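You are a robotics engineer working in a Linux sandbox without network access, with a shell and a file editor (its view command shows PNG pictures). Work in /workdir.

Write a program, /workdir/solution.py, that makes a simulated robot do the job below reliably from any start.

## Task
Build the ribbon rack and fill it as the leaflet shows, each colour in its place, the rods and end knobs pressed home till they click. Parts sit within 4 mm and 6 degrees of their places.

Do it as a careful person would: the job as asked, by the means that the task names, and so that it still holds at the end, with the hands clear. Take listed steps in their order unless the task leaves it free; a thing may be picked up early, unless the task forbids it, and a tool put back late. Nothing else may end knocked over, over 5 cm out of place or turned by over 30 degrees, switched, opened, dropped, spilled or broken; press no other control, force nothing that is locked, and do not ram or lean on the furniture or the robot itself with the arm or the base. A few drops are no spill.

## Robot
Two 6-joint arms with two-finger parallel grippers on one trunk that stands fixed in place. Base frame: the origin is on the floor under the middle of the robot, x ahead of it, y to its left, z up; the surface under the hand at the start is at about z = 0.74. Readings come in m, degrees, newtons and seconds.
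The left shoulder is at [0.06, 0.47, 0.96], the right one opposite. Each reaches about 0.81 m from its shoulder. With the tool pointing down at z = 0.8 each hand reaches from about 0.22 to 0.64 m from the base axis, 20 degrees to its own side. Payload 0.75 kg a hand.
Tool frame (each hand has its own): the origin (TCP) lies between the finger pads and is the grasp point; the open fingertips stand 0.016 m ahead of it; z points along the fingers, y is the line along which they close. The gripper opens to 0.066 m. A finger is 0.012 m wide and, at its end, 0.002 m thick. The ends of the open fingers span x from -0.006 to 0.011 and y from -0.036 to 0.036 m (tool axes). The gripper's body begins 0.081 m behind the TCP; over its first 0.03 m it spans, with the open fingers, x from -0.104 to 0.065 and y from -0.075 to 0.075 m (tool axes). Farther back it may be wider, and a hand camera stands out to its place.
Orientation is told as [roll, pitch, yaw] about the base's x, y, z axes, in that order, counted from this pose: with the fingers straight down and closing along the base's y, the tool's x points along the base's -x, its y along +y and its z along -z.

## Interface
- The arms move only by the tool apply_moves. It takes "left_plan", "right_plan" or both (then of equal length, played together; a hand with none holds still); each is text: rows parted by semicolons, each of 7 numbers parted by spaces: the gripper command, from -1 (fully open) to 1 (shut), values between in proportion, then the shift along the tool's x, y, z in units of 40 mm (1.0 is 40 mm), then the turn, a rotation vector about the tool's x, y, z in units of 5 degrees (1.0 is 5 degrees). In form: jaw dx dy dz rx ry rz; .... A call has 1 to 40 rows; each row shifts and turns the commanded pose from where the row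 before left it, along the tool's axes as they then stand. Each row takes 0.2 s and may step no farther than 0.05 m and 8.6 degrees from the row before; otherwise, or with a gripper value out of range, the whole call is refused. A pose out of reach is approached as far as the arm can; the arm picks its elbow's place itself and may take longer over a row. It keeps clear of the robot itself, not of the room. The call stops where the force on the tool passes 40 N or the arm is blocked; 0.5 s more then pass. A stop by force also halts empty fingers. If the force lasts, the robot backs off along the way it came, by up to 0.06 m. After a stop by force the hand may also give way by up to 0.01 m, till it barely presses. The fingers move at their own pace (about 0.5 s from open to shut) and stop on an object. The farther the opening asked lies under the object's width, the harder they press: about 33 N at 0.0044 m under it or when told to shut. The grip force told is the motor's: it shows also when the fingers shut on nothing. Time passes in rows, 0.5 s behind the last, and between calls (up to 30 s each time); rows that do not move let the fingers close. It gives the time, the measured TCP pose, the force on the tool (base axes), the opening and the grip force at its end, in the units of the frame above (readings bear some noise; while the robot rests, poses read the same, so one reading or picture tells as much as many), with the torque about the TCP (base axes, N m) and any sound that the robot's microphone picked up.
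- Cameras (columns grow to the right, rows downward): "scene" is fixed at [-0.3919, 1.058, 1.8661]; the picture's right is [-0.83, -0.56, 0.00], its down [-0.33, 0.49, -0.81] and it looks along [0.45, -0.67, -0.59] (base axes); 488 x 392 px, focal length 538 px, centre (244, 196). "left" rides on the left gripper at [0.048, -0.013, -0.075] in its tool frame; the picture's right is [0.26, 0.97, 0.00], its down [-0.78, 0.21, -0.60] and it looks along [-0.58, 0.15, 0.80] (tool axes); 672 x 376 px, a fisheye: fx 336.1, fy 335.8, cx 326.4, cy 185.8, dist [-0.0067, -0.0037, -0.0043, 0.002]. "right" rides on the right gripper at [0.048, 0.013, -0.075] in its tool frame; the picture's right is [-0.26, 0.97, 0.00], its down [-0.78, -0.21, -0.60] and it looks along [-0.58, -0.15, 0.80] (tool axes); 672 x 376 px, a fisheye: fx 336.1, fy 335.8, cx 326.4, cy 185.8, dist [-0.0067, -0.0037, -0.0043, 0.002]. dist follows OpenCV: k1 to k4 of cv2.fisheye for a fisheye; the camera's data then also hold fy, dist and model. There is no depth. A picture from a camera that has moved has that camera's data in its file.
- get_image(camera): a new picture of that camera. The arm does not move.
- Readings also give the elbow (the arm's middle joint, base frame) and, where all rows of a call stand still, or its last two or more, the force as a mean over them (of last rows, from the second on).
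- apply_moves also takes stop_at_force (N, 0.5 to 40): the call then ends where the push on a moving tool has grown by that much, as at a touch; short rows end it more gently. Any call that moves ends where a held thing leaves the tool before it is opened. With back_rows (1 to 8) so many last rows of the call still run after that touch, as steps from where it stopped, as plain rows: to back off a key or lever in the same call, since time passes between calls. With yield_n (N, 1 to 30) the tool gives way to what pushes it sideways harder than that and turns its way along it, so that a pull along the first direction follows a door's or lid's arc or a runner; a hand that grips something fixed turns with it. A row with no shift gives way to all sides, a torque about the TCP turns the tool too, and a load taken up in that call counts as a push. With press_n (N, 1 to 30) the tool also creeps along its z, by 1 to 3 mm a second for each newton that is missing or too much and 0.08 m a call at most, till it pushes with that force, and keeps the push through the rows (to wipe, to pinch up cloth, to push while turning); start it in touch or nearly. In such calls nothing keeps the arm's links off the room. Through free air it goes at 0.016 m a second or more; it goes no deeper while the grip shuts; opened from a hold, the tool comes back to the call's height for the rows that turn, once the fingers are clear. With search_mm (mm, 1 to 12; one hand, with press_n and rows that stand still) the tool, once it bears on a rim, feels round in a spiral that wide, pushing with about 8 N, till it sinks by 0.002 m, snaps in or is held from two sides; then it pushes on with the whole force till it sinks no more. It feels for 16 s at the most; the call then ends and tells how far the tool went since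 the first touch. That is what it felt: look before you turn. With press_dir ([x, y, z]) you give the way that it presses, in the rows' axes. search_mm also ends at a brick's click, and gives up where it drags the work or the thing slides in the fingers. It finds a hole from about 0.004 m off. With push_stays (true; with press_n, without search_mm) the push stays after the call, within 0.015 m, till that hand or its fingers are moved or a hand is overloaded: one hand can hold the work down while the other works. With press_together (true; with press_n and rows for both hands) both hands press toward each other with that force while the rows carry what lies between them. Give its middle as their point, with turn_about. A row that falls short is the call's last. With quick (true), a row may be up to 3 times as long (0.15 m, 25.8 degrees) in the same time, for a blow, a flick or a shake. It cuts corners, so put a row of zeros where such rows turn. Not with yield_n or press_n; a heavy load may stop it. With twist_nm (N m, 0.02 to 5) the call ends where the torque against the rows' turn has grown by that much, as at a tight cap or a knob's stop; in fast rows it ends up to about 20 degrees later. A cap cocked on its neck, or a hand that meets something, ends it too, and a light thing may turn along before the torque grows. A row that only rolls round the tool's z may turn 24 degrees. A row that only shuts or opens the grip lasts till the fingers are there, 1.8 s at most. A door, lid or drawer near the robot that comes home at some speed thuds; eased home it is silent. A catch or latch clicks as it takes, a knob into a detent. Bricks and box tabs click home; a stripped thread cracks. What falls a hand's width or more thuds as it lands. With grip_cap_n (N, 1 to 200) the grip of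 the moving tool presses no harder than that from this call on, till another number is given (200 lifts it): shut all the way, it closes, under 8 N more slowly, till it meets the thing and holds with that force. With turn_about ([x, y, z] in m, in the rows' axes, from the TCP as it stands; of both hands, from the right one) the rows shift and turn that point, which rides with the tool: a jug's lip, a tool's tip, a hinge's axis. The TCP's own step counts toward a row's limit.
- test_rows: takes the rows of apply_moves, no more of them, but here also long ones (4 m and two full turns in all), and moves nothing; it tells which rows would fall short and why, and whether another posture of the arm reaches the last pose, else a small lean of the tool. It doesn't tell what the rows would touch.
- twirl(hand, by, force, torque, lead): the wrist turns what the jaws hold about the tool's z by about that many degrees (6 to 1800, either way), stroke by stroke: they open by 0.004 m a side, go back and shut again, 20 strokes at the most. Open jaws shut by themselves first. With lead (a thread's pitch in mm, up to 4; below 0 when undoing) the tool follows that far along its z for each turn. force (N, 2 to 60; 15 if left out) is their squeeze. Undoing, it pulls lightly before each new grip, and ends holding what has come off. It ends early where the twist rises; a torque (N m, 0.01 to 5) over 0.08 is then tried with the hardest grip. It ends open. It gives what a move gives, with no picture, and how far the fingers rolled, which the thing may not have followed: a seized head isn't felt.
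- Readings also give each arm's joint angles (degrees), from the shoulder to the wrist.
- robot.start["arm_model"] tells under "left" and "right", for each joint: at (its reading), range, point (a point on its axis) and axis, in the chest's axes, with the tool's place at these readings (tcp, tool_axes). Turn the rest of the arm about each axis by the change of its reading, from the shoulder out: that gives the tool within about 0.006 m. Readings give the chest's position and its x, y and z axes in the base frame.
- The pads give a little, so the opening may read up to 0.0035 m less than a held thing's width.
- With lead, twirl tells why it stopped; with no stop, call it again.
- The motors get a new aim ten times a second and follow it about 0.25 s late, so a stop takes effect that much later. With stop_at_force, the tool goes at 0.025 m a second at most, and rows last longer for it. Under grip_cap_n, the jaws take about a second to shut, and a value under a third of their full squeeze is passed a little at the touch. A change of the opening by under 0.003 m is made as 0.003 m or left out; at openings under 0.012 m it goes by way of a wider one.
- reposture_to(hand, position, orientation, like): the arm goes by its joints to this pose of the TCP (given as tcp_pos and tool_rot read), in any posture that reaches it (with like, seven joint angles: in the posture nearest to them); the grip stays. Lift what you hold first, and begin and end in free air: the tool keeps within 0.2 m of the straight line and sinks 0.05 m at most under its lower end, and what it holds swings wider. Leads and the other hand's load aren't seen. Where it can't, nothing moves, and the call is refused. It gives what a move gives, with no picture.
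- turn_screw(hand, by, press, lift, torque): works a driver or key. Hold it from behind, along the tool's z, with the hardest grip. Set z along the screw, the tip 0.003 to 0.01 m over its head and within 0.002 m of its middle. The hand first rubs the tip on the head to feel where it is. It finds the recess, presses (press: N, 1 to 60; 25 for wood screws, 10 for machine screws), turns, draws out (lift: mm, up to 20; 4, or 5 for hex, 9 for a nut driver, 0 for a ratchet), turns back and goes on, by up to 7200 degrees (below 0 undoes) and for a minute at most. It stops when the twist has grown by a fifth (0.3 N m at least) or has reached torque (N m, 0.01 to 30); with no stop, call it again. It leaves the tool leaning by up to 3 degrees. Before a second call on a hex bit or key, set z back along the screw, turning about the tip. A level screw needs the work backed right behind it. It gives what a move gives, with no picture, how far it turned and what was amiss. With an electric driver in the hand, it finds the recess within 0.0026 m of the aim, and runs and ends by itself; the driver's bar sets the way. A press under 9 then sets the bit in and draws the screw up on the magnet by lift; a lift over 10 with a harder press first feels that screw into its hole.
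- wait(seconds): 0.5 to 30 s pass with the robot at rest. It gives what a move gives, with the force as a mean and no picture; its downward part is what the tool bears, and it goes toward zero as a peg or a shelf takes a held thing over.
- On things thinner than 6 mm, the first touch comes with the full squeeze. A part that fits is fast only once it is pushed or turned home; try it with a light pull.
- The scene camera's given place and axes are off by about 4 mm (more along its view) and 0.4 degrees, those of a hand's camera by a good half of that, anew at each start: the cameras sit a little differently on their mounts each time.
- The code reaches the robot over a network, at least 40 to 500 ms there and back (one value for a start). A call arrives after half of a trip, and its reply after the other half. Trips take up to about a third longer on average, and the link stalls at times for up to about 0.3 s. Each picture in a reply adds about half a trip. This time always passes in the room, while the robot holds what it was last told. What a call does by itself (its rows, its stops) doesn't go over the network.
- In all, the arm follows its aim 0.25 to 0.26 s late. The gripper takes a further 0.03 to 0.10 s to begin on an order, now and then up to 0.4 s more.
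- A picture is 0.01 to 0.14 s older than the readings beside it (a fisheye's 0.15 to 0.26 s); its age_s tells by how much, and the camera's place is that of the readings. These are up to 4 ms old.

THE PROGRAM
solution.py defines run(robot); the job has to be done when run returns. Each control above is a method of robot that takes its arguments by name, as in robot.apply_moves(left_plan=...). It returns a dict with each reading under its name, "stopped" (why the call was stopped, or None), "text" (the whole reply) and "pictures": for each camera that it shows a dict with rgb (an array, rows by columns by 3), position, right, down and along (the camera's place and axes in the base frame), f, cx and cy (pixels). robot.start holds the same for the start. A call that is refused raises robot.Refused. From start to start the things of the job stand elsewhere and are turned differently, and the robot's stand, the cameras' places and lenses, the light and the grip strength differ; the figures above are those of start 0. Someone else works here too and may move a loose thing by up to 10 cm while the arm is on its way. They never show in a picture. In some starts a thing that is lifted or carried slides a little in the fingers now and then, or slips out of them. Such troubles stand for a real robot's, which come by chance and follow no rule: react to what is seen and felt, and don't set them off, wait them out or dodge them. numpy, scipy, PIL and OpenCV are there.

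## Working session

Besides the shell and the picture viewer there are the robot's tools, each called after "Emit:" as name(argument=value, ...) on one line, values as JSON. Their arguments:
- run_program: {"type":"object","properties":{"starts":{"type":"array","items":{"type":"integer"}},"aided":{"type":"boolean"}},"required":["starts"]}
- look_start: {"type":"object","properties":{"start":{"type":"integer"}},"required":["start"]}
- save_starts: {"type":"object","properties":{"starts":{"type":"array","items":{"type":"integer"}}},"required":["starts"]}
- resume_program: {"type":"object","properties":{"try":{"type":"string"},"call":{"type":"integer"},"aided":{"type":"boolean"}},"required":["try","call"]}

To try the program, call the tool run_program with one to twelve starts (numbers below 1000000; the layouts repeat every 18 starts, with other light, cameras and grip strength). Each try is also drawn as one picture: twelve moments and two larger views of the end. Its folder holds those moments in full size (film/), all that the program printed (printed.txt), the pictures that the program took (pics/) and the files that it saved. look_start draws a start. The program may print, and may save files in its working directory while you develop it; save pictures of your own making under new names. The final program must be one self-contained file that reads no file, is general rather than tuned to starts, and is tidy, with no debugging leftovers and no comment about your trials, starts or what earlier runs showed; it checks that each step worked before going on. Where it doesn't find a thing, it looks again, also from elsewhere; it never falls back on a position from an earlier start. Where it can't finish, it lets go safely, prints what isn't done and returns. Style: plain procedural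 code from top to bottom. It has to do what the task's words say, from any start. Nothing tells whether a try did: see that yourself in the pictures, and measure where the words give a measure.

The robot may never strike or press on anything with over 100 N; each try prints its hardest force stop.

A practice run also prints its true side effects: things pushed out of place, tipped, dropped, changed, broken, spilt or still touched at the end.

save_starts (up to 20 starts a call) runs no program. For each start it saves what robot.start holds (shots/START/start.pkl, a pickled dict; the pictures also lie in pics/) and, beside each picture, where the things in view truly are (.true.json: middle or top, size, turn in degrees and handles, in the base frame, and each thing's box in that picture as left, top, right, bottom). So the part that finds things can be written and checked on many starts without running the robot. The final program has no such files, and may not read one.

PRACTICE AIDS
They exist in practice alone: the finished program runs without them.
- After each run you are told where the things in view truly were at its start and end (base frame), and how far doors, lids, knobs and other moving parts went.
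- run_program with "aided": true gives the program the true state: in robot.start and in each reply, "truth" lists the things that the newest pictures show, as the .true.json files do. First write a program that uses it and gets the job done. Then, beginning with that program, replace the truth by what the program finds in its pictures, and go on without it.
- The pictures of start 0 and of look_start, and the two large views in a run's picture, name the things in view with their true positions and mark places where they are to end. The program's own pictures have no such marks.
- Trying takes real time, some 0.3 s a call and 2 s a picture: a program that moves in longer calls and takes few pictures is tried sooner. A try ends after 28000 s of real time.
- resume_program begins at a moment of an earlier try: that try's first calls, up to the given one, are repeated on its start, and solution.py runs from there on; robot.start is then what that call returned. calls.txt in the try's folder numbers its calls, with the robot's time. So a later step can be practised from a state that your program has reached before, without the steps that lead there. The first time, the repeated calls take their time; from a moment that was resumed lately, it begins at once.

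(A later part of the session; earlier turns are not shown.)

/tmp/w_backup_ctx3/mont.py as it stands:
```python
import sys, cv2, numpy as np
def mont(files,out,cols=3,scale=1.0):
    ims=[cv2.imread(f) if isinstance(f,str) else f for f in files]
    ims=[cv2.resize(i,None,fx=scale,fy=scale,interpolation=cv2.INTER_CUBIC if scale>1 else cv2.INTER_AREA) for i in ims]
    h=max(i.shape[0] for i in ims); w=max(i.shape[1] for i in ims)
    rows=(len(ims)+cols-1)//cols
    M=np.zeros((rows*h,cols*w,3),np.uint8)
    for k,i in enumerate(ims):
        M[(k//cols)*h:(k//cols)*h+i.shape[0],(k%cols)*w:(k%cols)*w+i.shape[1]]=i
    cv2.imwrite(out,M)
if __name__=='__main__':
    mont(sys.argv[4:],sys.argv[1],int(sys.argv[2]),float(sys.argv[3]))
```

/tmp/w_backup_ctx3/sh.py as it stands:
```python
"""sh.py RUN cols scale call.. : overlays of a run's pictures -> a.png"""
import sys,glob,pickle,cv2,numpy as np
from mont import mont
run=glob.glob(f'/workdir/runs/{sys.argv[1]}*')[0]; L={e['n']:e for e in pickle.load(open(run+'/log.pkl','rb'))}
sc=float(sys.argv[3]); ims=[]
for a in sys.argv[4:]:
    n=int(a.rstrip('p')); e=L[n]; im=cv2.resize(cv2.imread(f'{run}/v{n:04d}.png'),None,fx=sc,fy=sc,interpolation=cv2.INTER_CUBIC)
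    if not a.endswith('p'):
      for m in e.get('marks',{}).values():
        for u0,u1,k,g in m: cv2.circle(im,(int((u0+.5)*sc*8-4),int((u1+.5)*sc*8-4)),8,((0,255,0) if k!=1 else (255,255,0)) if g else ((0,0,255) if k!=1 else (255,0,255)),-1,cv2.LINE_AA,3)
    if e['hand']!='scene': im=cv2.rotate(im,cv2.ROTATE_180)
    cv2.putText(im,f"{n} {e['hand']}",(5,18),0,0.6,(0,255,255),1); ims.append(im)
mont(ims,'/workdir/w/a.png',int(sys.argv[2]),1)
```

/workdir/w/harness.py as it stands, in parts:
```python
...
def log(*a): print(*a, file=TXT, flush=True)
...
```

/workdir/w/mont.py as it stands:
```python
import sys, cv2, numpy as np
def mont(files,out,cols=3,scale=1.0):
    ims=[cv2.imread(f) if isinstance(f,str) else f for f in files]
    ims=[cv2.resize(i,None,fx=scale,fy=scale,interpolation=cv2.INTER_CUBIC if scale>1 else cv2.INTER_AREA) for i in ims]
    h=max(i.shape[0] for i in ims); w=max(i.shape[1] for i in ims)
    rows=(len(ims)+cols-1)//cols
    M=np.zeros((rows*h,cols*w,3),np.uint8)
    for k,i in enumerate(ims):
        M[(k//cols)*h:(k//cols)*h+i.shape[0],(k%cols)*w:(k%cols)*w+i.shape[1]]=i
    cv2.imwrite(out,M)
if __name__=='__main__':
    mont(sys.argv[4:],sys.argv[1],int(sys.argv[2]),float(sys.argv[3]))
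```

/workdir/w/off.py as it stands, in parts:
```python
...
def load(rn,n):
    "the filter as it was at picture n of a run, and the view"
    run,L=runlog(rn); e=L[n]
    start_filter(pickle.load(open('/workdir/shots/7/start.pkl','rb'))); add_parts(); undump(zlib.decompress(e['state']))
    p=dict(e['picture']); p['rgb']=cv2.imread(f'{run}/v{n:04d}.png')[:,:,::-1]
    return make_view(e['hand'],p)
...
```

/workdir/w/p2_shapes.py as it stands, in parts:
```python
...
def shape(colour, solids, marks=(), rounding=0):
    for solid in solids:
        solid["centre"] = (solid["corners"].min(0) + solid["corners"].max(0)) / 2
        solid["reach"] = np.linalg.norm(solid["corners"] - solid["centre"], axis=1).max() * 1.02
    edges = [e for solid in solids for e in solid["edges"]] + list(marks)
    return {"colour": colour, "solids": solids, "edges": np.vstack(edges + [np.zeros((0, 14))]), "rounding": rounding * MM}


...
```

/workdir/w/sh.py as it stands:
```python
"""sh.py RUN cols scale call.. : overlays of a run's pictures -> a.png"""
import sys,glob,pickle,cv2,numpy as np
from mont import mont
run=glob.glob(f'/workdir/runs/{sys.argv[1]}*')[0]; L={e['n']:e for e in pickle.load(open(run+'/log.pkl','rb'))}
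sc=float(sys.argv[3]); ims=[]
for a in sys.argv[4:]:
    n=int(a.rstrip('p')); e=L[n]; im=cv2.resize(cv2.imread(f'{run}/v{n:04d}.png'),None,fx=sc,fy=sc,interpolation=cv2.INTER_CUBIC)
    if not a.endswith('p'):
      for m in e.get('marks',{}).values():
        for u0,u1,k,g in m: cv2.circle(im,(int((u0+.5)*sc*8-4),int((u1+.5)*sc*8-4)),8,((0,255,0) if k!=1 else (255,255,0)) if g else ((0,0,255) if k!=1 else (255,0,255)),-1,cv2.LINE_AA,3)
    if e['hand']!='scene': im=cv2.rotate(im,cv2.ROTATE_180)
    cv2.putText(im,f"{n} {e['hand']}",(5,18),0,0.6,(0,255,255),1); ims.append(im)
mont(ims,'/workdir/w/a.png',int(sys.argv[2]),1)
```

View /workdir/w/a.png

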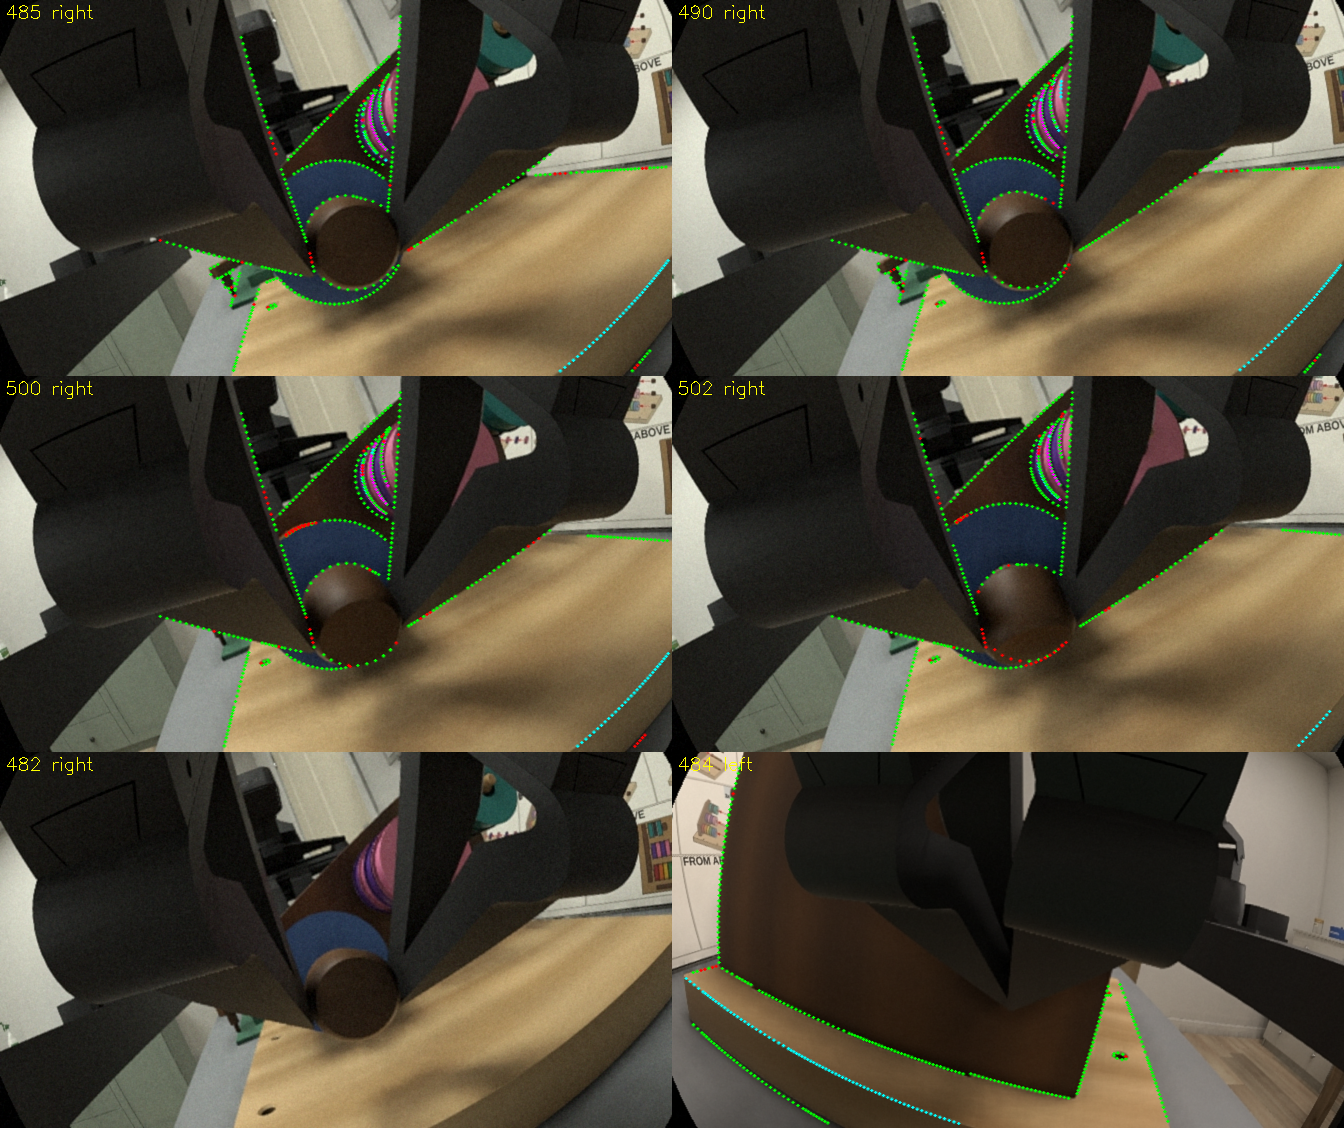

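```bash
cd /workdir; awk '/== done rod 2/{f=1} f' runs/023_start2/log.txt | cut -c1-170 | grep -vE " l see" | head -95
```

```text
== done rod 2 call 182
step left rod 3 merit 0.87 G [ -0.  -3.   7. 110. 110. -30.] q [   9.   38.   99.   43.   47. -112.]
  #183 l t288 n9 at [488. 332. 826.] err [-0.4  0.6  0.2  0.1 -0.1 -0.1] F [6.6, -0.9, -2.8] gap 37.9 g 0.1
  #185 l t290 n3 at [488. 309. 790.] err [ 0.2 -0.7  0.2  0.2  0.   0.1] F [-4.7, 1.3, 2.0] gap 37.9 g 0.1
  #187 l t292 n3 at [488. 297. 770.] err [ 0.8 -0.4  0.4  0.1 -0.   0.1] F [-5.1, 0.3, 2.1] gap 37.9 g 0.1
  #188 l t294 n0 at [488. 296. 770.] err  F [-4.0, 0.7, 1.8] gap 20.6 g 28.7
  #189 l t296 n4 at [488. 297. 810.] err [-0.3  0.3 -0.2  0.  -0.1 -0. ] F [1.8, -0.2, -4.3] gap 20.6 g 29.3
step right rod 3 merit 0.81 G [ -6. -39.   1. -87.  51. -36.] q [  43.   26.   71.   28.   61. -116.]
  #190 r t299 n10 at [ 414.  -64. 1060.] err [-0.1  0.2  1.6 -0.1 -0.1 -0.1] F [1.8, -0.4, -3.7] gap 28.6 g 0.1
  #191 l t302 n11 at [397.  -1. 997.] err [ 1.4 -3.4  1.1 -0.2  0.2 -0. ] F [0.8, -0.4, -3.3] gap 20.6 g 29.0
  #193 r see f-1:77/0.84 mat:29/1.00 base:46/0.98 up:40/0.97 rod1:42/0.98 rod3:67/0.89 knob1:12/1.00 knob2:12/1.00 knob3:10/0.80
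  #194 r t305 n3 at [ 414.  -41. 1024.] err [-1.   1.   0.1 -0.   0.2  0.1] F [0.4, 0.6, 2.2] gap 28.6 g 0.0
  #195 r see mat:51/1.00 base:48/0.96 bar:14/0.63 up:53/0.98 rod1:73/0.99 rod3:84/0.91 knob1:14/1.00 knob2:10/0.80 knob3:20/0.95
  #196 r t307 n2 at [ 415.  -32. 1010.] err [-1.   1.   2.   0.3  0.   0.5] F [1.4, -0.1, 3.0] gap 28.6 g 0.1
  #197 r t309 n0 at [ 416.  -32. 1009.] err  F [1.9, 0.3, 5.5] gap 10.3 g 29.2
  #198 l t310 n0 at [ 398.   -1. 1000.] err  F [2.5, -2.2, -1.3] gap 32.4 g 0.1
  #199 l t312 n4 at [ 396.   44. 1020.] err [-1.8 -0.2 -0.5  0.   0.  -0.4] F [5.4, -4.1, -1.5] gap 32.4 g 0.0
== held rod 3 call 199
   brace [ 68.  23. 117.  74.  96. -47.]
  #200 l t315 n10 at [498.  72. 884.] err [ 0.4  0.3 -1.8  0.1  0.1 -0. ] F [-0.1, 0.3, 1.7] gap 0.0 g 20.6
  #202 l t317 n3 at [493.  49. 886.] err [ 0.  -0.4  0.3 -0.2  0.1  0.1] F [-5.5, 2.8, 2.0] gap 0.0 g 20.1
  #204 l t318 n1 at [492.  45. 886.] err [-0.   0.4  0.  -0.1  0.1 -0.1] F [-2.8, 1.8, 1.7] gap 0.0 g 19.9
  #205 r t321 n9 at [479. -73. 887.] err [ 0.3 -0.7 -0.6  0.  -0.1  0.1] F [0.6, 1.8, 2.2] gap 10.3 g 29.0
  #206 r see base:54/1.00 up:63/0.92 rod1:49/0.92 rod2:75/0.62 rod3:43/0.88
  #207 r t323 n3 at [483. -45. 887.] err [-0.6 -0.3 -1.8 -0.   0.  -0.1] F [-6.7, -4.7, -0.1] gap 10.3 g 29.4
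  #209 r see base:38/0.97 up:74/0.97 rod1:34/0.83 rod2:66/0.63 rod3:44/0.93
  #210 r t326 n6 at [486. -34. 886.] err [ 0.7 -3.7 -2.3 -0.4  0.1  0.2] F [-8.3, -9.7, 0.7] gap 10.6 g 29.1
  #211 r see base:27/0.93 up:80/0.93 rod1:30/0.82 rod2:66/0.61 rod3:44/0.82
   entered rod 3 1.8 [ 1.2 -9.6 -3.5  0.1 -0.  -0.3]
  #212 r t328 n3 at [485. -44. 885.] err [ 0.2 -0.  -1.4 -0.1  0.2  0.2] F [7.6, 6.2, -0.8] gap 10.6 g 29.3
  #213 r t330 n1 at [484. -43. 889.] err [-0.3 -0.5 -0.4 -0.2  0.1 -0.2] F [0.2, -0.2, -0.6] gap 10.6 g 28.6
  #215 r see base:44/1.00 up:71/0.89 rod1:34/0.64 rod2:73/0.88 rod3:47/0.89
  #216 r t333 n6 at [489. -35. 883.] err [ 2.5 -8.4 -7.1 -1.2  0.3  0.1] F [-10.6, -15.1, 0.2] gap 10.5 g 29.7
   entered rod 3 -0.0 [  3.5 -11.4  -8.   -1.2   0.1   0.2]
  #217 r t335 n2 at [488. -44. 883.] err [ 0.9 -0.2 -0.2  0.3  0.4  0.1] F [8.8, 6.7, 0.5] gap 10.5 g 29.5
  #218 r t336 n2 at [485. -41. 891.] err [ 0.7  0.5 -1.  -0.1  0.1  0.1] F [5.5, 5.4, -0.2] gap 10.5 g 29.0
  #220 r see base:51/1.00 up:72/0.82 rod1:34/0.95 rod2:73/0.90 rod3:51/0.84
  #221 r t339 n2 at [485. -41. 896.] err [-0.5  0.7  0.2  0.1  0.1  0.1] F [-7.7, -6.8, 0.3] gap 10.5 g 29.2
  #223 r see base:59/0.98 up:82/0.90 rod1:34/0.90 rod2:68/0.91 rod3:51/0.84
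  #224 r t342 n5 at [489. -34. 892.] err [ 1.8 -6.  -3.9 -0.8  0.3  0.4] F [-11.3, -14.9, -0.4] gap 10.5 g 29.0
   entered rod 3 2.1 [ 2.2 -9.3 -3.  -0.9  0.2  0.4]
  #225 r t343 n3 at [487. -45. 891.] err [-0.6 -0.1 -0.2  0.2  0.2 -0.1] F [8.3, 6.6, -1.4] gap 10.5 g 28.9
  #226 r t345 n1 at [486. -42. 893.] err [-0.5  0.7 -0.8 -0.   0.1  0.1] F [9.1, 6.6, -0.1] gap 10.5 g 29.2
  #228 r see base:61/1.00 up:82/0.89 rod1:35/0.94 rod2:70/0.85 rod3:52/0.84
  #229 r t347 n5 at [490. -33. 892.] err [ 1.1 -4.6 -2.4 -0.6 -0.1  0.3] F [-11.6, -13.2, 0.1] gap 10.6 g 29.1
   entered rod 3 3.4 [ 3.1 -8.  -2.8 -0.6 -0.2  0.3]
  #230 r t349 n3 at [488. -45. 891.] err [-0.8 -0.2 -1.1  0.1  0.1 -0. ] F [6.0, 6.4, 0.3] gap 10.6 g 28.9
  #231 r t350 n1 at [485. -43. 894.] err [-0.3 -0.2  0.6  0.3  0.  -0.1] F [9.5, 7.8, -0.6] gap 10.6 g 29.6
  #233 r see base:61/1.00 up:84/0.92 rod1:36/0.87 rod2:73/0.86 rod3:58/0.78
  #234 r t353 n5 at [490. -32. 892.] err [ 1.9 -4.  -2.8 -0.5  0.4  0.3] F [-10.5, -11.6, 0.5] gap 10.6 g 28.3
  #235 r see base:61/0.98 up:83/0.93 rod1:32/0.94 rod2:66/0.75 rod3:53/0.83
   entered rod 3 3.3 [ 3.1 -8.1 -4.6  2.1  0.   0.2]
  #236 r t355 n3 at [489. -43. 892.] err [-0.1  0.7  0.3  0.1  0.2  0. ] F [9.1, 8.7, -0.1] gap 10.6 g 28.9
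  #237 r t357 n1 at [485. -40. 898.] err [ 0.3  0.7  0.4  0.1 -0.   0. ] F [-7.8, -7.3, 0.6] gap 10.6 g 28.7
  #239 r see base:68/1.00 up:82/0.94 rod1:33/0.88 rod2:68/0.90 rod3:57/0.78
  #240 r t360 n5 at [487. -31. 896.] err [ 1.3 -3.6 -0.6 -0.4  0.2 -0.1] F [-9.1, -11.3, -0.3] gap 10.6 g 29.0
  #241 r see base:67/0.94 up:84/0.93 rod1:30/0.90 rod2:62/0.85 rod3:56/0.82
   entered rod 3 2.9 [ 1.4 -8.5 -1.1  1.5 -0.1 -0.4]
  #242 r t362 n3 at [487. -42. 897.] err [-0.1  0.4  0.9  0.1  0.2  0. ] F [9.3, 8.1, 0.5] gap 10.6 g 29.2
TROUBLE rod 3 the rod 3 catches at its place
  #243 l t367 n15 at [ 301.  361. 1030.] err [ 1.2  0.8  0.5  0.1 -0.3 -0.1] F [4.3, -1.0, 1.0] gap 0.0 g 20.6
  #244 r t370 n11 at [ 299. -360. 1029.] err [-0.8 -0.2 -0.7 -0.   0.  -0. ] F [4.3, 1.8, -0.2] gap 10.6 g 29.2
  #245 l t372 n7 at [ 308.   94. 1011.] err [-1.4  1.3 -0.5 -0.2 -0.2  0.1] F [-3.6, 5.9, -2.3] gap 66.0 g 0.1
  #247 l t374 n3 at [356.  84. 972.] err [-0.5  0.5  0.8 -0.2 -0.3 -0. ] F [-5.2, 5.8, -0.8] gap 66.0 g 0.1
step right rod 3 merit 1 G [   0.  -38.   16. -119.  117.   23.] q [ 25. -24. 121.  -1.  74.   6.]
== held rod 3 call 248
   brace [ 72.  24. 115.  80.  80. -62.]
  #249 l t380 n18 at [502.  77. 884.] err [ 0.   0.7 -0.1  0.1  0.2  0. ] F [-5.4, 2.6, 2.2] gap 0.0 g 22.8
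  #251 l t382 n3 at [498.  53. 883.] err [-1.  -0.9 -0.5  0.1  0.2 -0.1] F [-5.5, 2.7, 2.4] gap 0.0 g 22.5
  #253 l t384 n1 at [497.  47. 884.] err [-0.6 -0.4  0.2  0.1  0.2 -0.3] F [-6.9, 2.7, 1.6] gap 0.0 g 23.2
  #254 r t387 n10 at [477. -69. 896.] err [ 2.4 -0.1  0.5  0.3  0.   0.2] F [-2.6, -2.8, 0.2] gap 10.6 g 29.5
  #255 r see base:63/1.00 up:73/0.95 rod1:48/0.95 rod2:45/0.95 rod3:56/0.86
  #256 r t389 n3 at [479. -39. 889.] err [-0.9  0.3 -0.9 -0.1  0.1  0.3] F [-4.5, -7.0, -0.4] gap 10.6 g 29.0
  #258 r see base:53/1.00 up:66/0.98 rod1:32/0.90 rod2:75/0.98 rod3:60/0.95
  #259 r t392 n2 at [480. -39. 889.] err [-0.2  0.6 -0.1  0.   0.2  0.1] F [-5.3, -7.3, -0.5] gap 10.6 g 29.5
  #261 r see f1:70/0.79 base:56/1.00 up:60/0.92 rod1:28/0.92 rod2:78/1.00 rod3:60/0.90
  #262 r t395 n5 at [485. -30. 886.] err [ 2.9 -6.  -3.7 -0.9  0.4 -0.5] F [-7.9, -14.8, -1.0] gap 10.6 g 28.8
   entered rod 3 2.2 [ 4.  -9.2 -4.3 -1.   0.2 -0.5]
  #263 r t396 n3 at [483. -41. 886.] err [-0.7  0.7  0.2 -0.1  0.1 -0. ] F [5.6, 9.3, -1.3] gap 10.6 g 29.2
  #264 r t398 n1 at [480. -39. 890.] err [-0.4 -0.3  0.6 -0.1  0.4 -0.1] F [6.1, 8.1, -1.4] gap 10.6 g 28.6
  #266 r see f1:70/0.83 base:57/0.98 up:58/0.93 rod1:30/0.94 rod2:74/0.99 rod3:62/0.83
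  #267 r t400 n6 at [485. -29. 886.] err [ 2.7 -5.  -3.5 -0.6  0.3 -0.3] F [-7.3, -13.8, -0.3] gap 10.6 g 28.6
   entered rod 3 3.3 [ 3.5 -8.1 -3.9 -0.6  0.2 -0.3]
  #268 r t402 n3 at [483. -40. 886.] err [-0.6  0.7 -0.6 -0.2 -0.   0.1] F [6.4, 8.8, -1.0] gap 10.6 g 29.2
  #269 r t403 n1 at [479. -38. 892.] err [-0.8  0.4  0.4  0.3  0.2 -0. ] F [6.6, 9.3, -1.0] gap 10.6 g 28.8
  #271 r see base:57/1.00 up:56/0.93 rod1:27/0.90 rod2:75/1.00 rod3:63/0.78
  #272 r t406 n1 at [479. -37. 892.] err [-0.3  1.3  0.1  0.3  0.2  0. ] F [-4.2, -7.3, -0.5] gap 10.6 g 29.1
  #274 r see base:59/0.98 up:55/0.91 rod1:24/0.96 rod2:73/1.00 rod3:62/0.75
  #275 r t409 n5 at [483. -28. 890.] err [ 1.8 -3.8 -2.9 -0.5  0.3 -0.2] F [-6.4, -12.4, -0.8] gap 10.6 g 28.7
  #276 r see f1:70/0.79 base:56/0.98 up:53/0.94 rod1:16/1.00 rod2:78/1.00 rod3:59/0.78
   entered rod 3 3.7 [ 3.6 -7.7 -2.1  0.8  0.2  0. ]
  #277 r t412 n3 at [482. -40. 888.] err [-0.3  0.6 -1.4 -0.1  0.  -0. ] F [6.3, 9.3, -1.2] gap 10.6 g 29.8
  #278 r t413 n1 at [482. -37. 892.] err [ 0.9  1.1 -0.4  0.1 -0.1  0.1] F [-4.1, -7.7, -0.3] gap 10.6 g 29.2
  #280 r see f-1:69/0.84 base:58/1.00 up:49/0.94 rod1:21/0.98 rod2:77/1.00 rod3:61/0.76
  #281 r t416 n1 at [480. -39. 891.] err [-0.5  0.1 -1.2  0.   0.2 -0.3] F [6.6, 8.9, -1.3] gap 10.6 g 29.1
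```

```bash
cd /workdir/w; python3 sh.py 023_start2 2 1.0 206 209 211 220 239p 261
```

```text
(no output)
```

View /workdir/w/a.png

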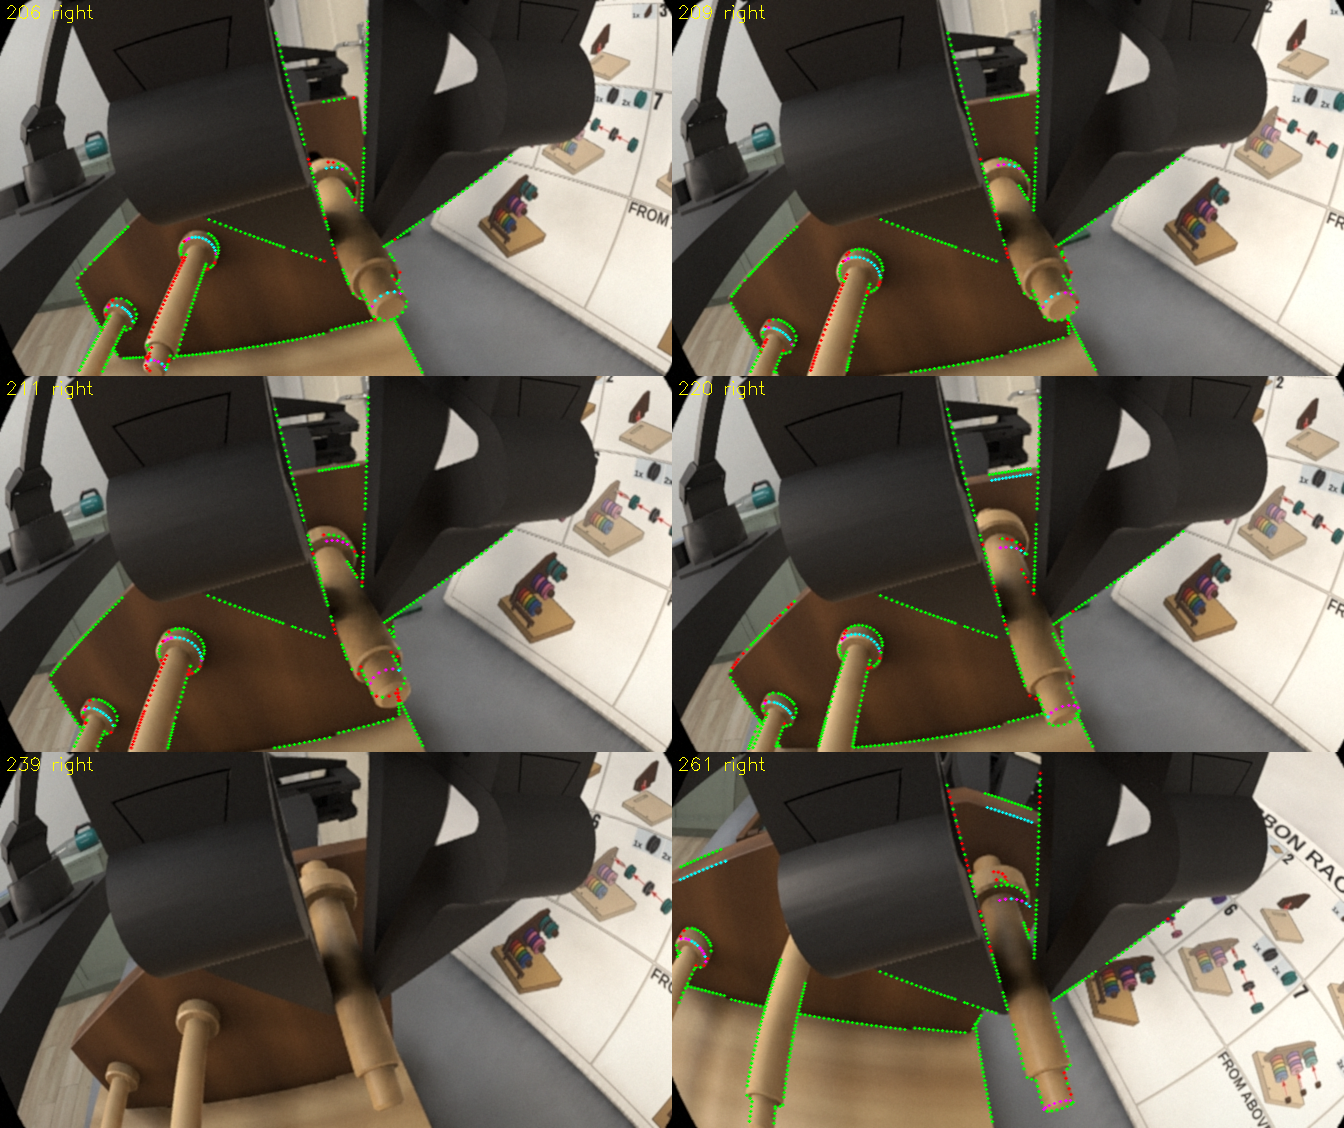

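```bash
cd /workdir; awk '/== based/{f=1} f' runs/023_start3/log.txt | cut -c1-190 | head -24; echo ....; awk '/== done knob 3/{f=1} f' runs/023_start12/log.txt | cut -c1-250 | head -32; tail -12 runs/023_start12/log.txt | cut -c1-170
```

```text
== based call 63
step left upright merit 0.86 G [ 14.   0.  89.   0. 165.   0.] q [ 21.  16. 111.  -8.  39.  25.]
  #64 l t112 n20 at [450. 335. 920.] err [-0.9  0.9  0.1 -0.2 -0.   0.4] F [0.8, -0.5, 3.0] gap 45.0 g 0.2
  #65 l see mat:41/0.98 base:5/1.00 up:128/1.00 rod1:43/0.95 rod2:73/0.97
  #66 l t114 n3 at [459. 334. 880.] err [-0.4  0.1 -0.3 -0.   0.1  0.1] F [0.6, -0.3, 2.5] gap 45.0 g 0.0
  #67 l see mat:44/0.98 up:143/1.00 rod1:21/0.98 rod2:78/0.95 rod3:12/0.92
  #68 l t115 n3 at [466. 333. 856.] err [ 0.4 -0.8 -0.5 -0.1 -0.1 -0.1] F [-1.8, -0.2, 2.1] gap 45.0 g 0.1
  #69 l t117 n0 at [466. 333. 856.] err  F [-3.0, 1.1, 2.6] gap 17.5 g 32.8
  #70 l t119 n4 at [465. 332. 894.] err [-1.2 -0.5 -2.1 -0.4  0.4 -0.5] F [0.3, -0.6, -7.7] gap 17.7 g 33.5
== held upright call 70
  #71 r t121 n7 at [ 324. -167.  931.] err [-0.1 -0.9 -0.   0.  -0.2 -0. ] F [1.1, -0.2, 3.5] gap 66.0 g 0.0
  #72 r see mat:21/0.86 tray:16/1.00 base:156/0.92 bar:12/0.92 up:95/0.99 rod1:25/0.96 rod2:24/0.83 rod3:22/0.91 knob1:10/1.00 knob2:12/1.00 knob3:18/1.00
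  #73 STOP stopped in row 5 (left hand): the held thing left the tool; the commanded pose is now the measured one
TROUBLE upright the upright has slipped from the fingers
  #74 l t126 n7 at [ 299.  360. 1036.] err [-0.9  0.4  5.8 -1.2 -1.1 -0.1] F [4.7, -2.1, 0.6] gap 0.0 g 25.4
  #75 r t129 n7 at [ 300. -361. 1034.] err [ 0.3 -0.8  4.4  0.9 -0.9  0.2] F [0.1, 0.6, -3.7] gap 66.0 g 0.1
  #76 r t131 n6 at [ 287. -165. 1011.] err [-0.2  0.  -0.6  0.1  0.2 -0.3] F [-2.5, -4.3, -1.8] gap 66.0 g 0.1
  #77 r see mat:27/0.44 tray:46/0.93 base:165/0.98 rod1:25/0.36 rod2:25/0.32 rod3:25/0.12 knob2:12/0.67 knob3:14/0.93 s5:38/0.95 s6:29/0.97 s7:14/0.50 s9:29/0.93 s10:29/0.93 s11:28/0.96 s12:
  #78 r t134 n4 at [264. -89. 973.] err [ 1.   0.3  2.3  0.2  0.  -0.1] F [-2.3, -4.9, -1.1] gap 66.0 g 0.0
  #79 r see mat:12/0.33 tray:61/0.97 base:169/0.99 rod1:18/0.22 s1:43/0.98 s2:31/0.90 s3:13/0.92 s5:36/0.94 s6:31/0.84 s7:25/0.80 s8:12/0.83 s9:5/1.00 s10:21/0.95 s11:24/0.92 s12:22/0.86
  #80 l t136 n3 at [ 334.  281. 1013.] err [-0.2  0.1 -1.   0.1  0.2  0.1] F [-2.8, 3.8, -2.3] gap 65.8 g 0.0
  #81 l see mat:107/0.72 base:82/0.99 bar:38/0.08 rod1:41/0.20 rod2:39/0.15 rod3:35/0.00 knob1:16/0.44 knob2:16/0.00 knob3:22/0.73
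  #81 l see try upright 9 [485. 256. 755.  90.  -8.  -8.] mat:95/0.81 base:82/0.96 bar:37/0.08 up:84/0.48 rod1:14/0.43 rod2:23/0.26 rod3:13/0.00 knob1:3/0.00 knob2:4/0.00 knob3:22/0.68
  #82 l t141 n6 at [ 308.  175. 1014.] err [ 0.8  0.4  0.6 -0.1  0.   0. ] F [-2.7, 4.8, -4.4] gap 65.8 g 0.0
....
== done knob 3 call 647
step left bar merit 0.63 G [   0.   53.    8.  127. -127.    0.] q [ 45.  21. 120.  -1.  39. -43.]
  #648 l t1080 n10 at [311. 220. 855.] err [-0.  -0.3  0.6 -0.2  0.2 -0.2] F [4.7, -3.4, -1.7] gap 30.0 g 0.1
  #649 l see mat:111/0.99 base:55/0.73 bar:63/0.98 up:44/0.89 s2:13/0.54 s6:15/0.87 s8:8/0.88 s9:5/0.80 s11:14/0.93
  #650 l t1082 n3 at [312. 220. 814.] err [-0.  -0.2  0.3 -0.3 -0.2 -0.1] F [1.4, -1.9, 2.0] gap 30.0 g 0.0
  #651 l see mat:79/0.99 base:51/0.63 bar:78/0.99 up:29/0.97
  #652 l t1084 n3 at [313. 221. 790.] err [ 0.1  0.4  0.7 -0.1  0.  -0. ] F [0.8, -1.2, 3.0] gap 30.0 g 0.1
  #653 l t1086 n0 at [313. 221. 790.] err  F [-0.7, -1.6, 12.0] gap 13.0 g 33.1
  #654 l t1088 n4 at [312. 221. 829.] err [-0.8 -0.  -1.1  0.   0.1 -0. ] F [0.0, 0.3, -4.0] gap 12.7 g 32.3
== held bar call 654
  #655 r t1094 n21 at [ 93. -86. 860.] err [ 1.1  0.1  0.9 -0.  -0.1  0. ] F [-0.3, 1.1, 2.0] gap 65.8 g 0.0
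  #656 r see mat:7/0.43 tray:60/0.08 base:87/0.16 up:46/0.69 knob1:22/0.95 knob2:18/0.94 knob3:13/0.77 s1:6/0.67 s2:10/0.40 s3:10/1.00 s4:11/1.00 s5:11/0.91 s6:18/0.44 s7:6/0.83 s8:29/0.62 s9:17/0.71 s10:22/1.00 s11:18/0.56 s12:11/1.00
TROUBLE bar the rack is not where it was
  #657 l t1100 n10 at [ 300.  360. 1030.] err [-0.3 -0.2 -0.4 -0.  -0.4 -0.3] F [4.9, -3.4, 1.1] gap 12.7 g 33.4
  #658 r t1103 n11 at [ 299. -359. 1028.] err [-0.7  0.5 -1.5 -0.2  0.   0.1] F [0.6, 1.4, -3.6] gap 65.8 g 0.1
  #659 r t1106 n6 at [ 283. -161. 1010.] err [-0.6 -2.8 -1.7 -0.1 -0.2 -0.1] F [-3.2, -4.7, -1.5] gap 65.8 g 0.0
  #660 r see mat:22/0.95 tray:97/1.00 base:90/0.97 up:44/0.98 knob1:20/1.00 knob2:22/1.00 knob3:20/1.00 s1:18/1.00 s2:3/0.33 s3:18/0.89 s4:18/0.89 s5:18/0.89 s6:12/0.83 s7:17/1.00 s8:27/1.00 s9:14/1.00 s10:28/0.96 s11:13/0.77 s12:27/0.96
  #661 r t1108 n4 at [258. -84. 972.] err [ 0.2 -0.4  0.9 -0.1 -0.1  0.2] F [-1.7, -4.7, -0.6] gap 65.8 g 0.0
  #662 r see mat:8/1.00 tray:96/1.00 base:103/0.99 up:53/0.94 knob1:24/1.00 knob2:26/0.96 knob3:24/0.96 s1:17/1.00 s2:6/1.00 s3:19/1.00 s4:19/1.00 s5:19/1.00 s6:4/0.75 s7:18/1.00 s8:28/0.96 s9:17/1.00 s10:32/0.91 s11:6/0.83 s12:27/0.89
step left bar merit 1 G [ -0. -52.   8. 127. 127.  -0.] q [ 25. -25. 121.  -1.  74.   6.]
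== held bar call 662
  #663 r t1112 n6 at [ 92. -84. 861.] err [ 0.4  1.8  1.8 -0.1  0.3 -0.2] F [-0.1, 1.0, 2.9] gap 65.8 g 0.1
  #664 r see mat:7/0.43 tray:61/0.07 base:87/0.16 up:46/0.71 knob1:22/0.95 knob2:18/0.94 knob3:16/0.88 s1:6/0.67 s2:10/0.40 s3:10/0.90 s4:11/0.91 s5:11/1.00 s6:18/0.56 s7:6/1.00 s8:28/0.68 s9:17/0.65 s10:22/0.95 s11:17/0.65 s12:11/0.91
TROUBLE bar the rack is not where it was
  #665 r t1118 n11 at [ 297. -358. 1031.] err [-2.5  2.   0.7 -0.2  0.  -0.1] F [2.0, 0.4, -3.9] gap 65.8 g 0.1
  #666 r t1120 n6 at [ 285. -159. 1012.] err [ 1.6  0.4 -0.2  0.  -0.2 -0.3] F [-2.7, -3.7, -1.2] gap 65.8 g 0.1
  #667 r see mat:23/0.91 tray:96/1.00 base:91/0.96 up:44/1.00 knob1:20/1.00 knob2:21/0.94 knob3:20/0.95 s1:18/0.94 s2:3/0.33 s3:18/0.89 s4:19/0.95 s5:18/0.89 s6:12/0.83 s7:17/0.94 s8:28/1.00 s9:14/1.00 s10:28/0.96 s11:12/0.92 s12:27/0.96
  #668 r t1123 n4 at [258. -84. 971.] err [ 0.9 -0.2 -0.1  0.1  0.2  0.4] F [-1.9, -4.9, -0.9] gap 65.8 g 0.1
  #669 r see mat:8/1.00 tray:96/1.00 base:105/0.97 up:52/0.94 knob1:24/1.00 knob2:26/0.92 knob3:24/0.96 s1:17/1.00 s2:6/1.00 s3:19/0.95 s4:19/1.00 s5:19/1.00 s6:4/0.50 s7:18/1.00 s8:28/1.00 s9:17/1.00 s10:33/0.97 s11:7/1.00 s12:27/0.93
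step left bar merit 1 G [ -0. -52.   8. 127. 127.  -0.] q [ 25. -25. 121.  -1.  74.   6.]
== held bar call 669
  #670 r t1126 n6 at [ 95. -87. 858.] err [ 3.1 -0.5 -0.4 -0.1  0.1 -0.1] F [-0.5, 0.4, 2.6] gap 65.8 g 0.1
  #691 r t1170 n6 at [ 93. -84. 860.] err [ 1.   1.5  0.9 -0.1  0.  -0. ] F [-0.6, 1.0, 2.2] gap 65.8 g 0.1
  #692 r see mat:7/0.43 tray:61/0.08 base:89/0.16 up:46/0.73 knob1:22/0.86 knob2:18/0.83 knob3:16/0.94 s1:6/0.67 s2:10/0.30 s3:10/0.90 s4:11/1.00 s5:11/0.82 s6:17/0.65 s7
TROUBLE bar the rack is not where it was
GIVEN UP the bar would not go in
  #693 l t1176 n10 at [322. 649. 836.] err [-1.3 -0.7 -2.7  0.2  0.2  0.1] F [0.6, 0.6, 2.6] gap 12.7 g 33.3
  #694 l t1178 n5 at [324. 651. 810.] err [ 0.7  0.9  0.6 -0.   0.1  0.5] F [0.4, 0.9, 2.7] gap 12.7 g 32.6
  #695   heard: thud, thud
  #695 l t1179 n0 at [324. 651. 809.] err  F [1.0, 1.4, 1.6] gap 24.8 g 0.1
  #696 l t1181 n4 at [311. 651. 857.] err [ 0.5 -0.4 -0.2 -0.1 -0.   0.1] F [0.0, 0.6, -3.6] gap 24.8 g 0.1
  #697 l t1184 n10 at [ 299.  359. 1030.] err [-0.7 -1.1 -0.3 -0.1 -0.2 -0.2] F [0.2, 0.4, -2.7] gap 24.8 g 0.0
  #698 r t1188 n11 at [ 301. -361. 1031.] err [ 0.8 -0.5  0.7  0.2  0.   0.1] F [1.4, 1.0, -2.8] gap 65.8 g 0.0
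== end call 698
```

View /workdir/runs/023_start3/film.png

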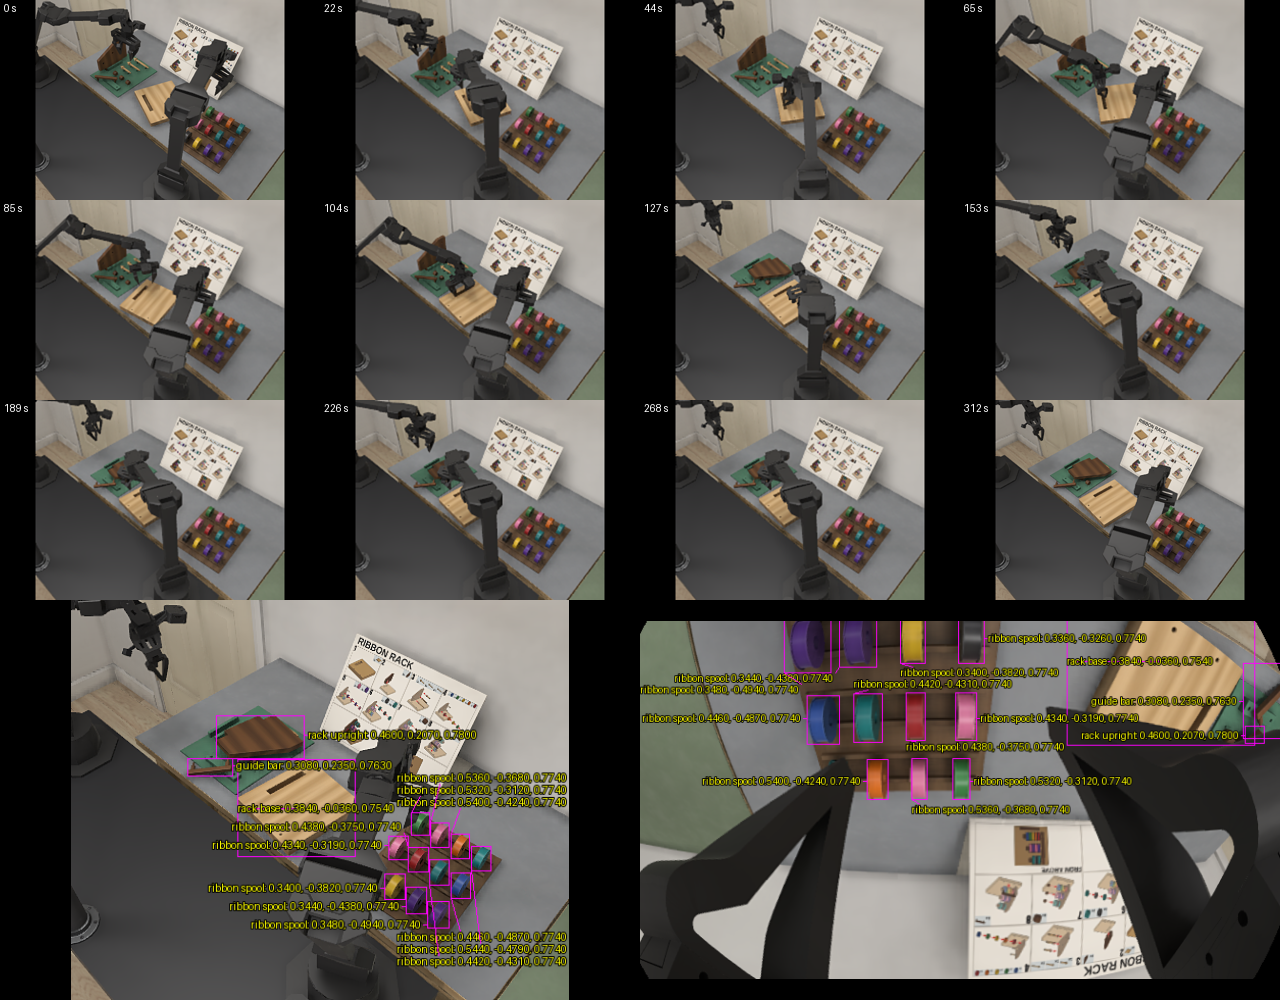

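```bash
cd /workdir/w; python3 - <<'E'
import pickle
L={e['n']:e for e in pickle.load(open('../runs/023_start3/log.pkl','rb'))}
print(L[73]['reply']['text'][:900]); print(L[73]['kw'])
E
python3 sh.py 023_start3 2 1.0 81 83p 72 85; cp a.png b.png;  python3 sh.py 023_start12 1 1.5 656; python3 -c "
import cv2,numpy as np
a=cv2.imread('a.png');b=cv2.imread('b.png');a=np.pad(a,((0,0),(0,b.shape[1]-a.shape[1]),(0,0)));cv2.imwrite('a.png',np.vstack([b,a]))"
```

```text
clock: 124.0
left_tcp_pos: [0.4761, 0.1867, 0.9231]
left_tool_rot: [-1.0, -16.4, -7.5]
left_wrist_force: [3.2, -1.9, 0.5]
left_wrist_torque: [0.09, 0.12, 0.03]
left_finger_gap: 0.0
left_grip_force: 25.2
left_joint angles: [37.0, 22.4, 0.0, 87.1, -8.5, 55.9, 33.2]
left_elbow: [0.1949, 0.3681, 1.215]
right_tcp_pos: [0.3258, -0.1663, 0.9274]
right_tool_rot: [-1.9, -27.1, 71.6]
right_wrist_force: [-0.6, -0.1, -1.3]
right_wrist_torque: [0.05, -0.08, -0.05]
right_finger_gap: 0.066
right_grip_force: 0.0
right_joint angles: [43.5, 0.4, 0.0, 120.6, 18.7, 35.4, -40.7]
right_elbow: [0.1051, -0.428, 1.2599]
left joints allow a turn about the tool's z of: [200.0, -140.0]
chest position: [-0.0, -0.0001, 0.9602]
chest axes: [[1.0, 0.0, 0.0], [0.0, 1.0, 0.0], [0.0, 0.0, 1.0]]
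stopped in row 5 (left hand): the held thing left the tool; the commanded pose is now the measured one
{'left_plan': '1.000000 -0.120341 -0.024916 -0.363649 0.065082 -0.017595 0.041212; 1.000000 -0.129811 -0.888246 0.375145 -0.040150 0.420051 0.211990; 1.000000 -0.200961 -0.934737 0.009619 0.083880 0.043319 0.167212; 1.000000 -0.111848 -0.966246 0.004042 0.075713 0.034577 0.157157; 1.000000 -0.018822 -0.988230 -0.002740 0.069179 0.025242 0.146339; 1.000000 0.077320 -1.000261 -0.010751 0.064451 0.015674 0.134876; 1.000000 0.175642 -1.001906 -0.019960 0.061605 0.006212 0.122869; 1.000000 0.275085 -0.992763 -0.030279 0.060623 -0.002827 0.110405; 1.000000 0.374481 -0.972507 -0.041579 0.061419 -0.011148 0.097561; 1.000000 0.000000 0.000000 0.000000 0.000000 0.000000 0.000000; 1.000000 0.000000 0.000000 0.000000 0.000000 0.000000 0.000000'}
```

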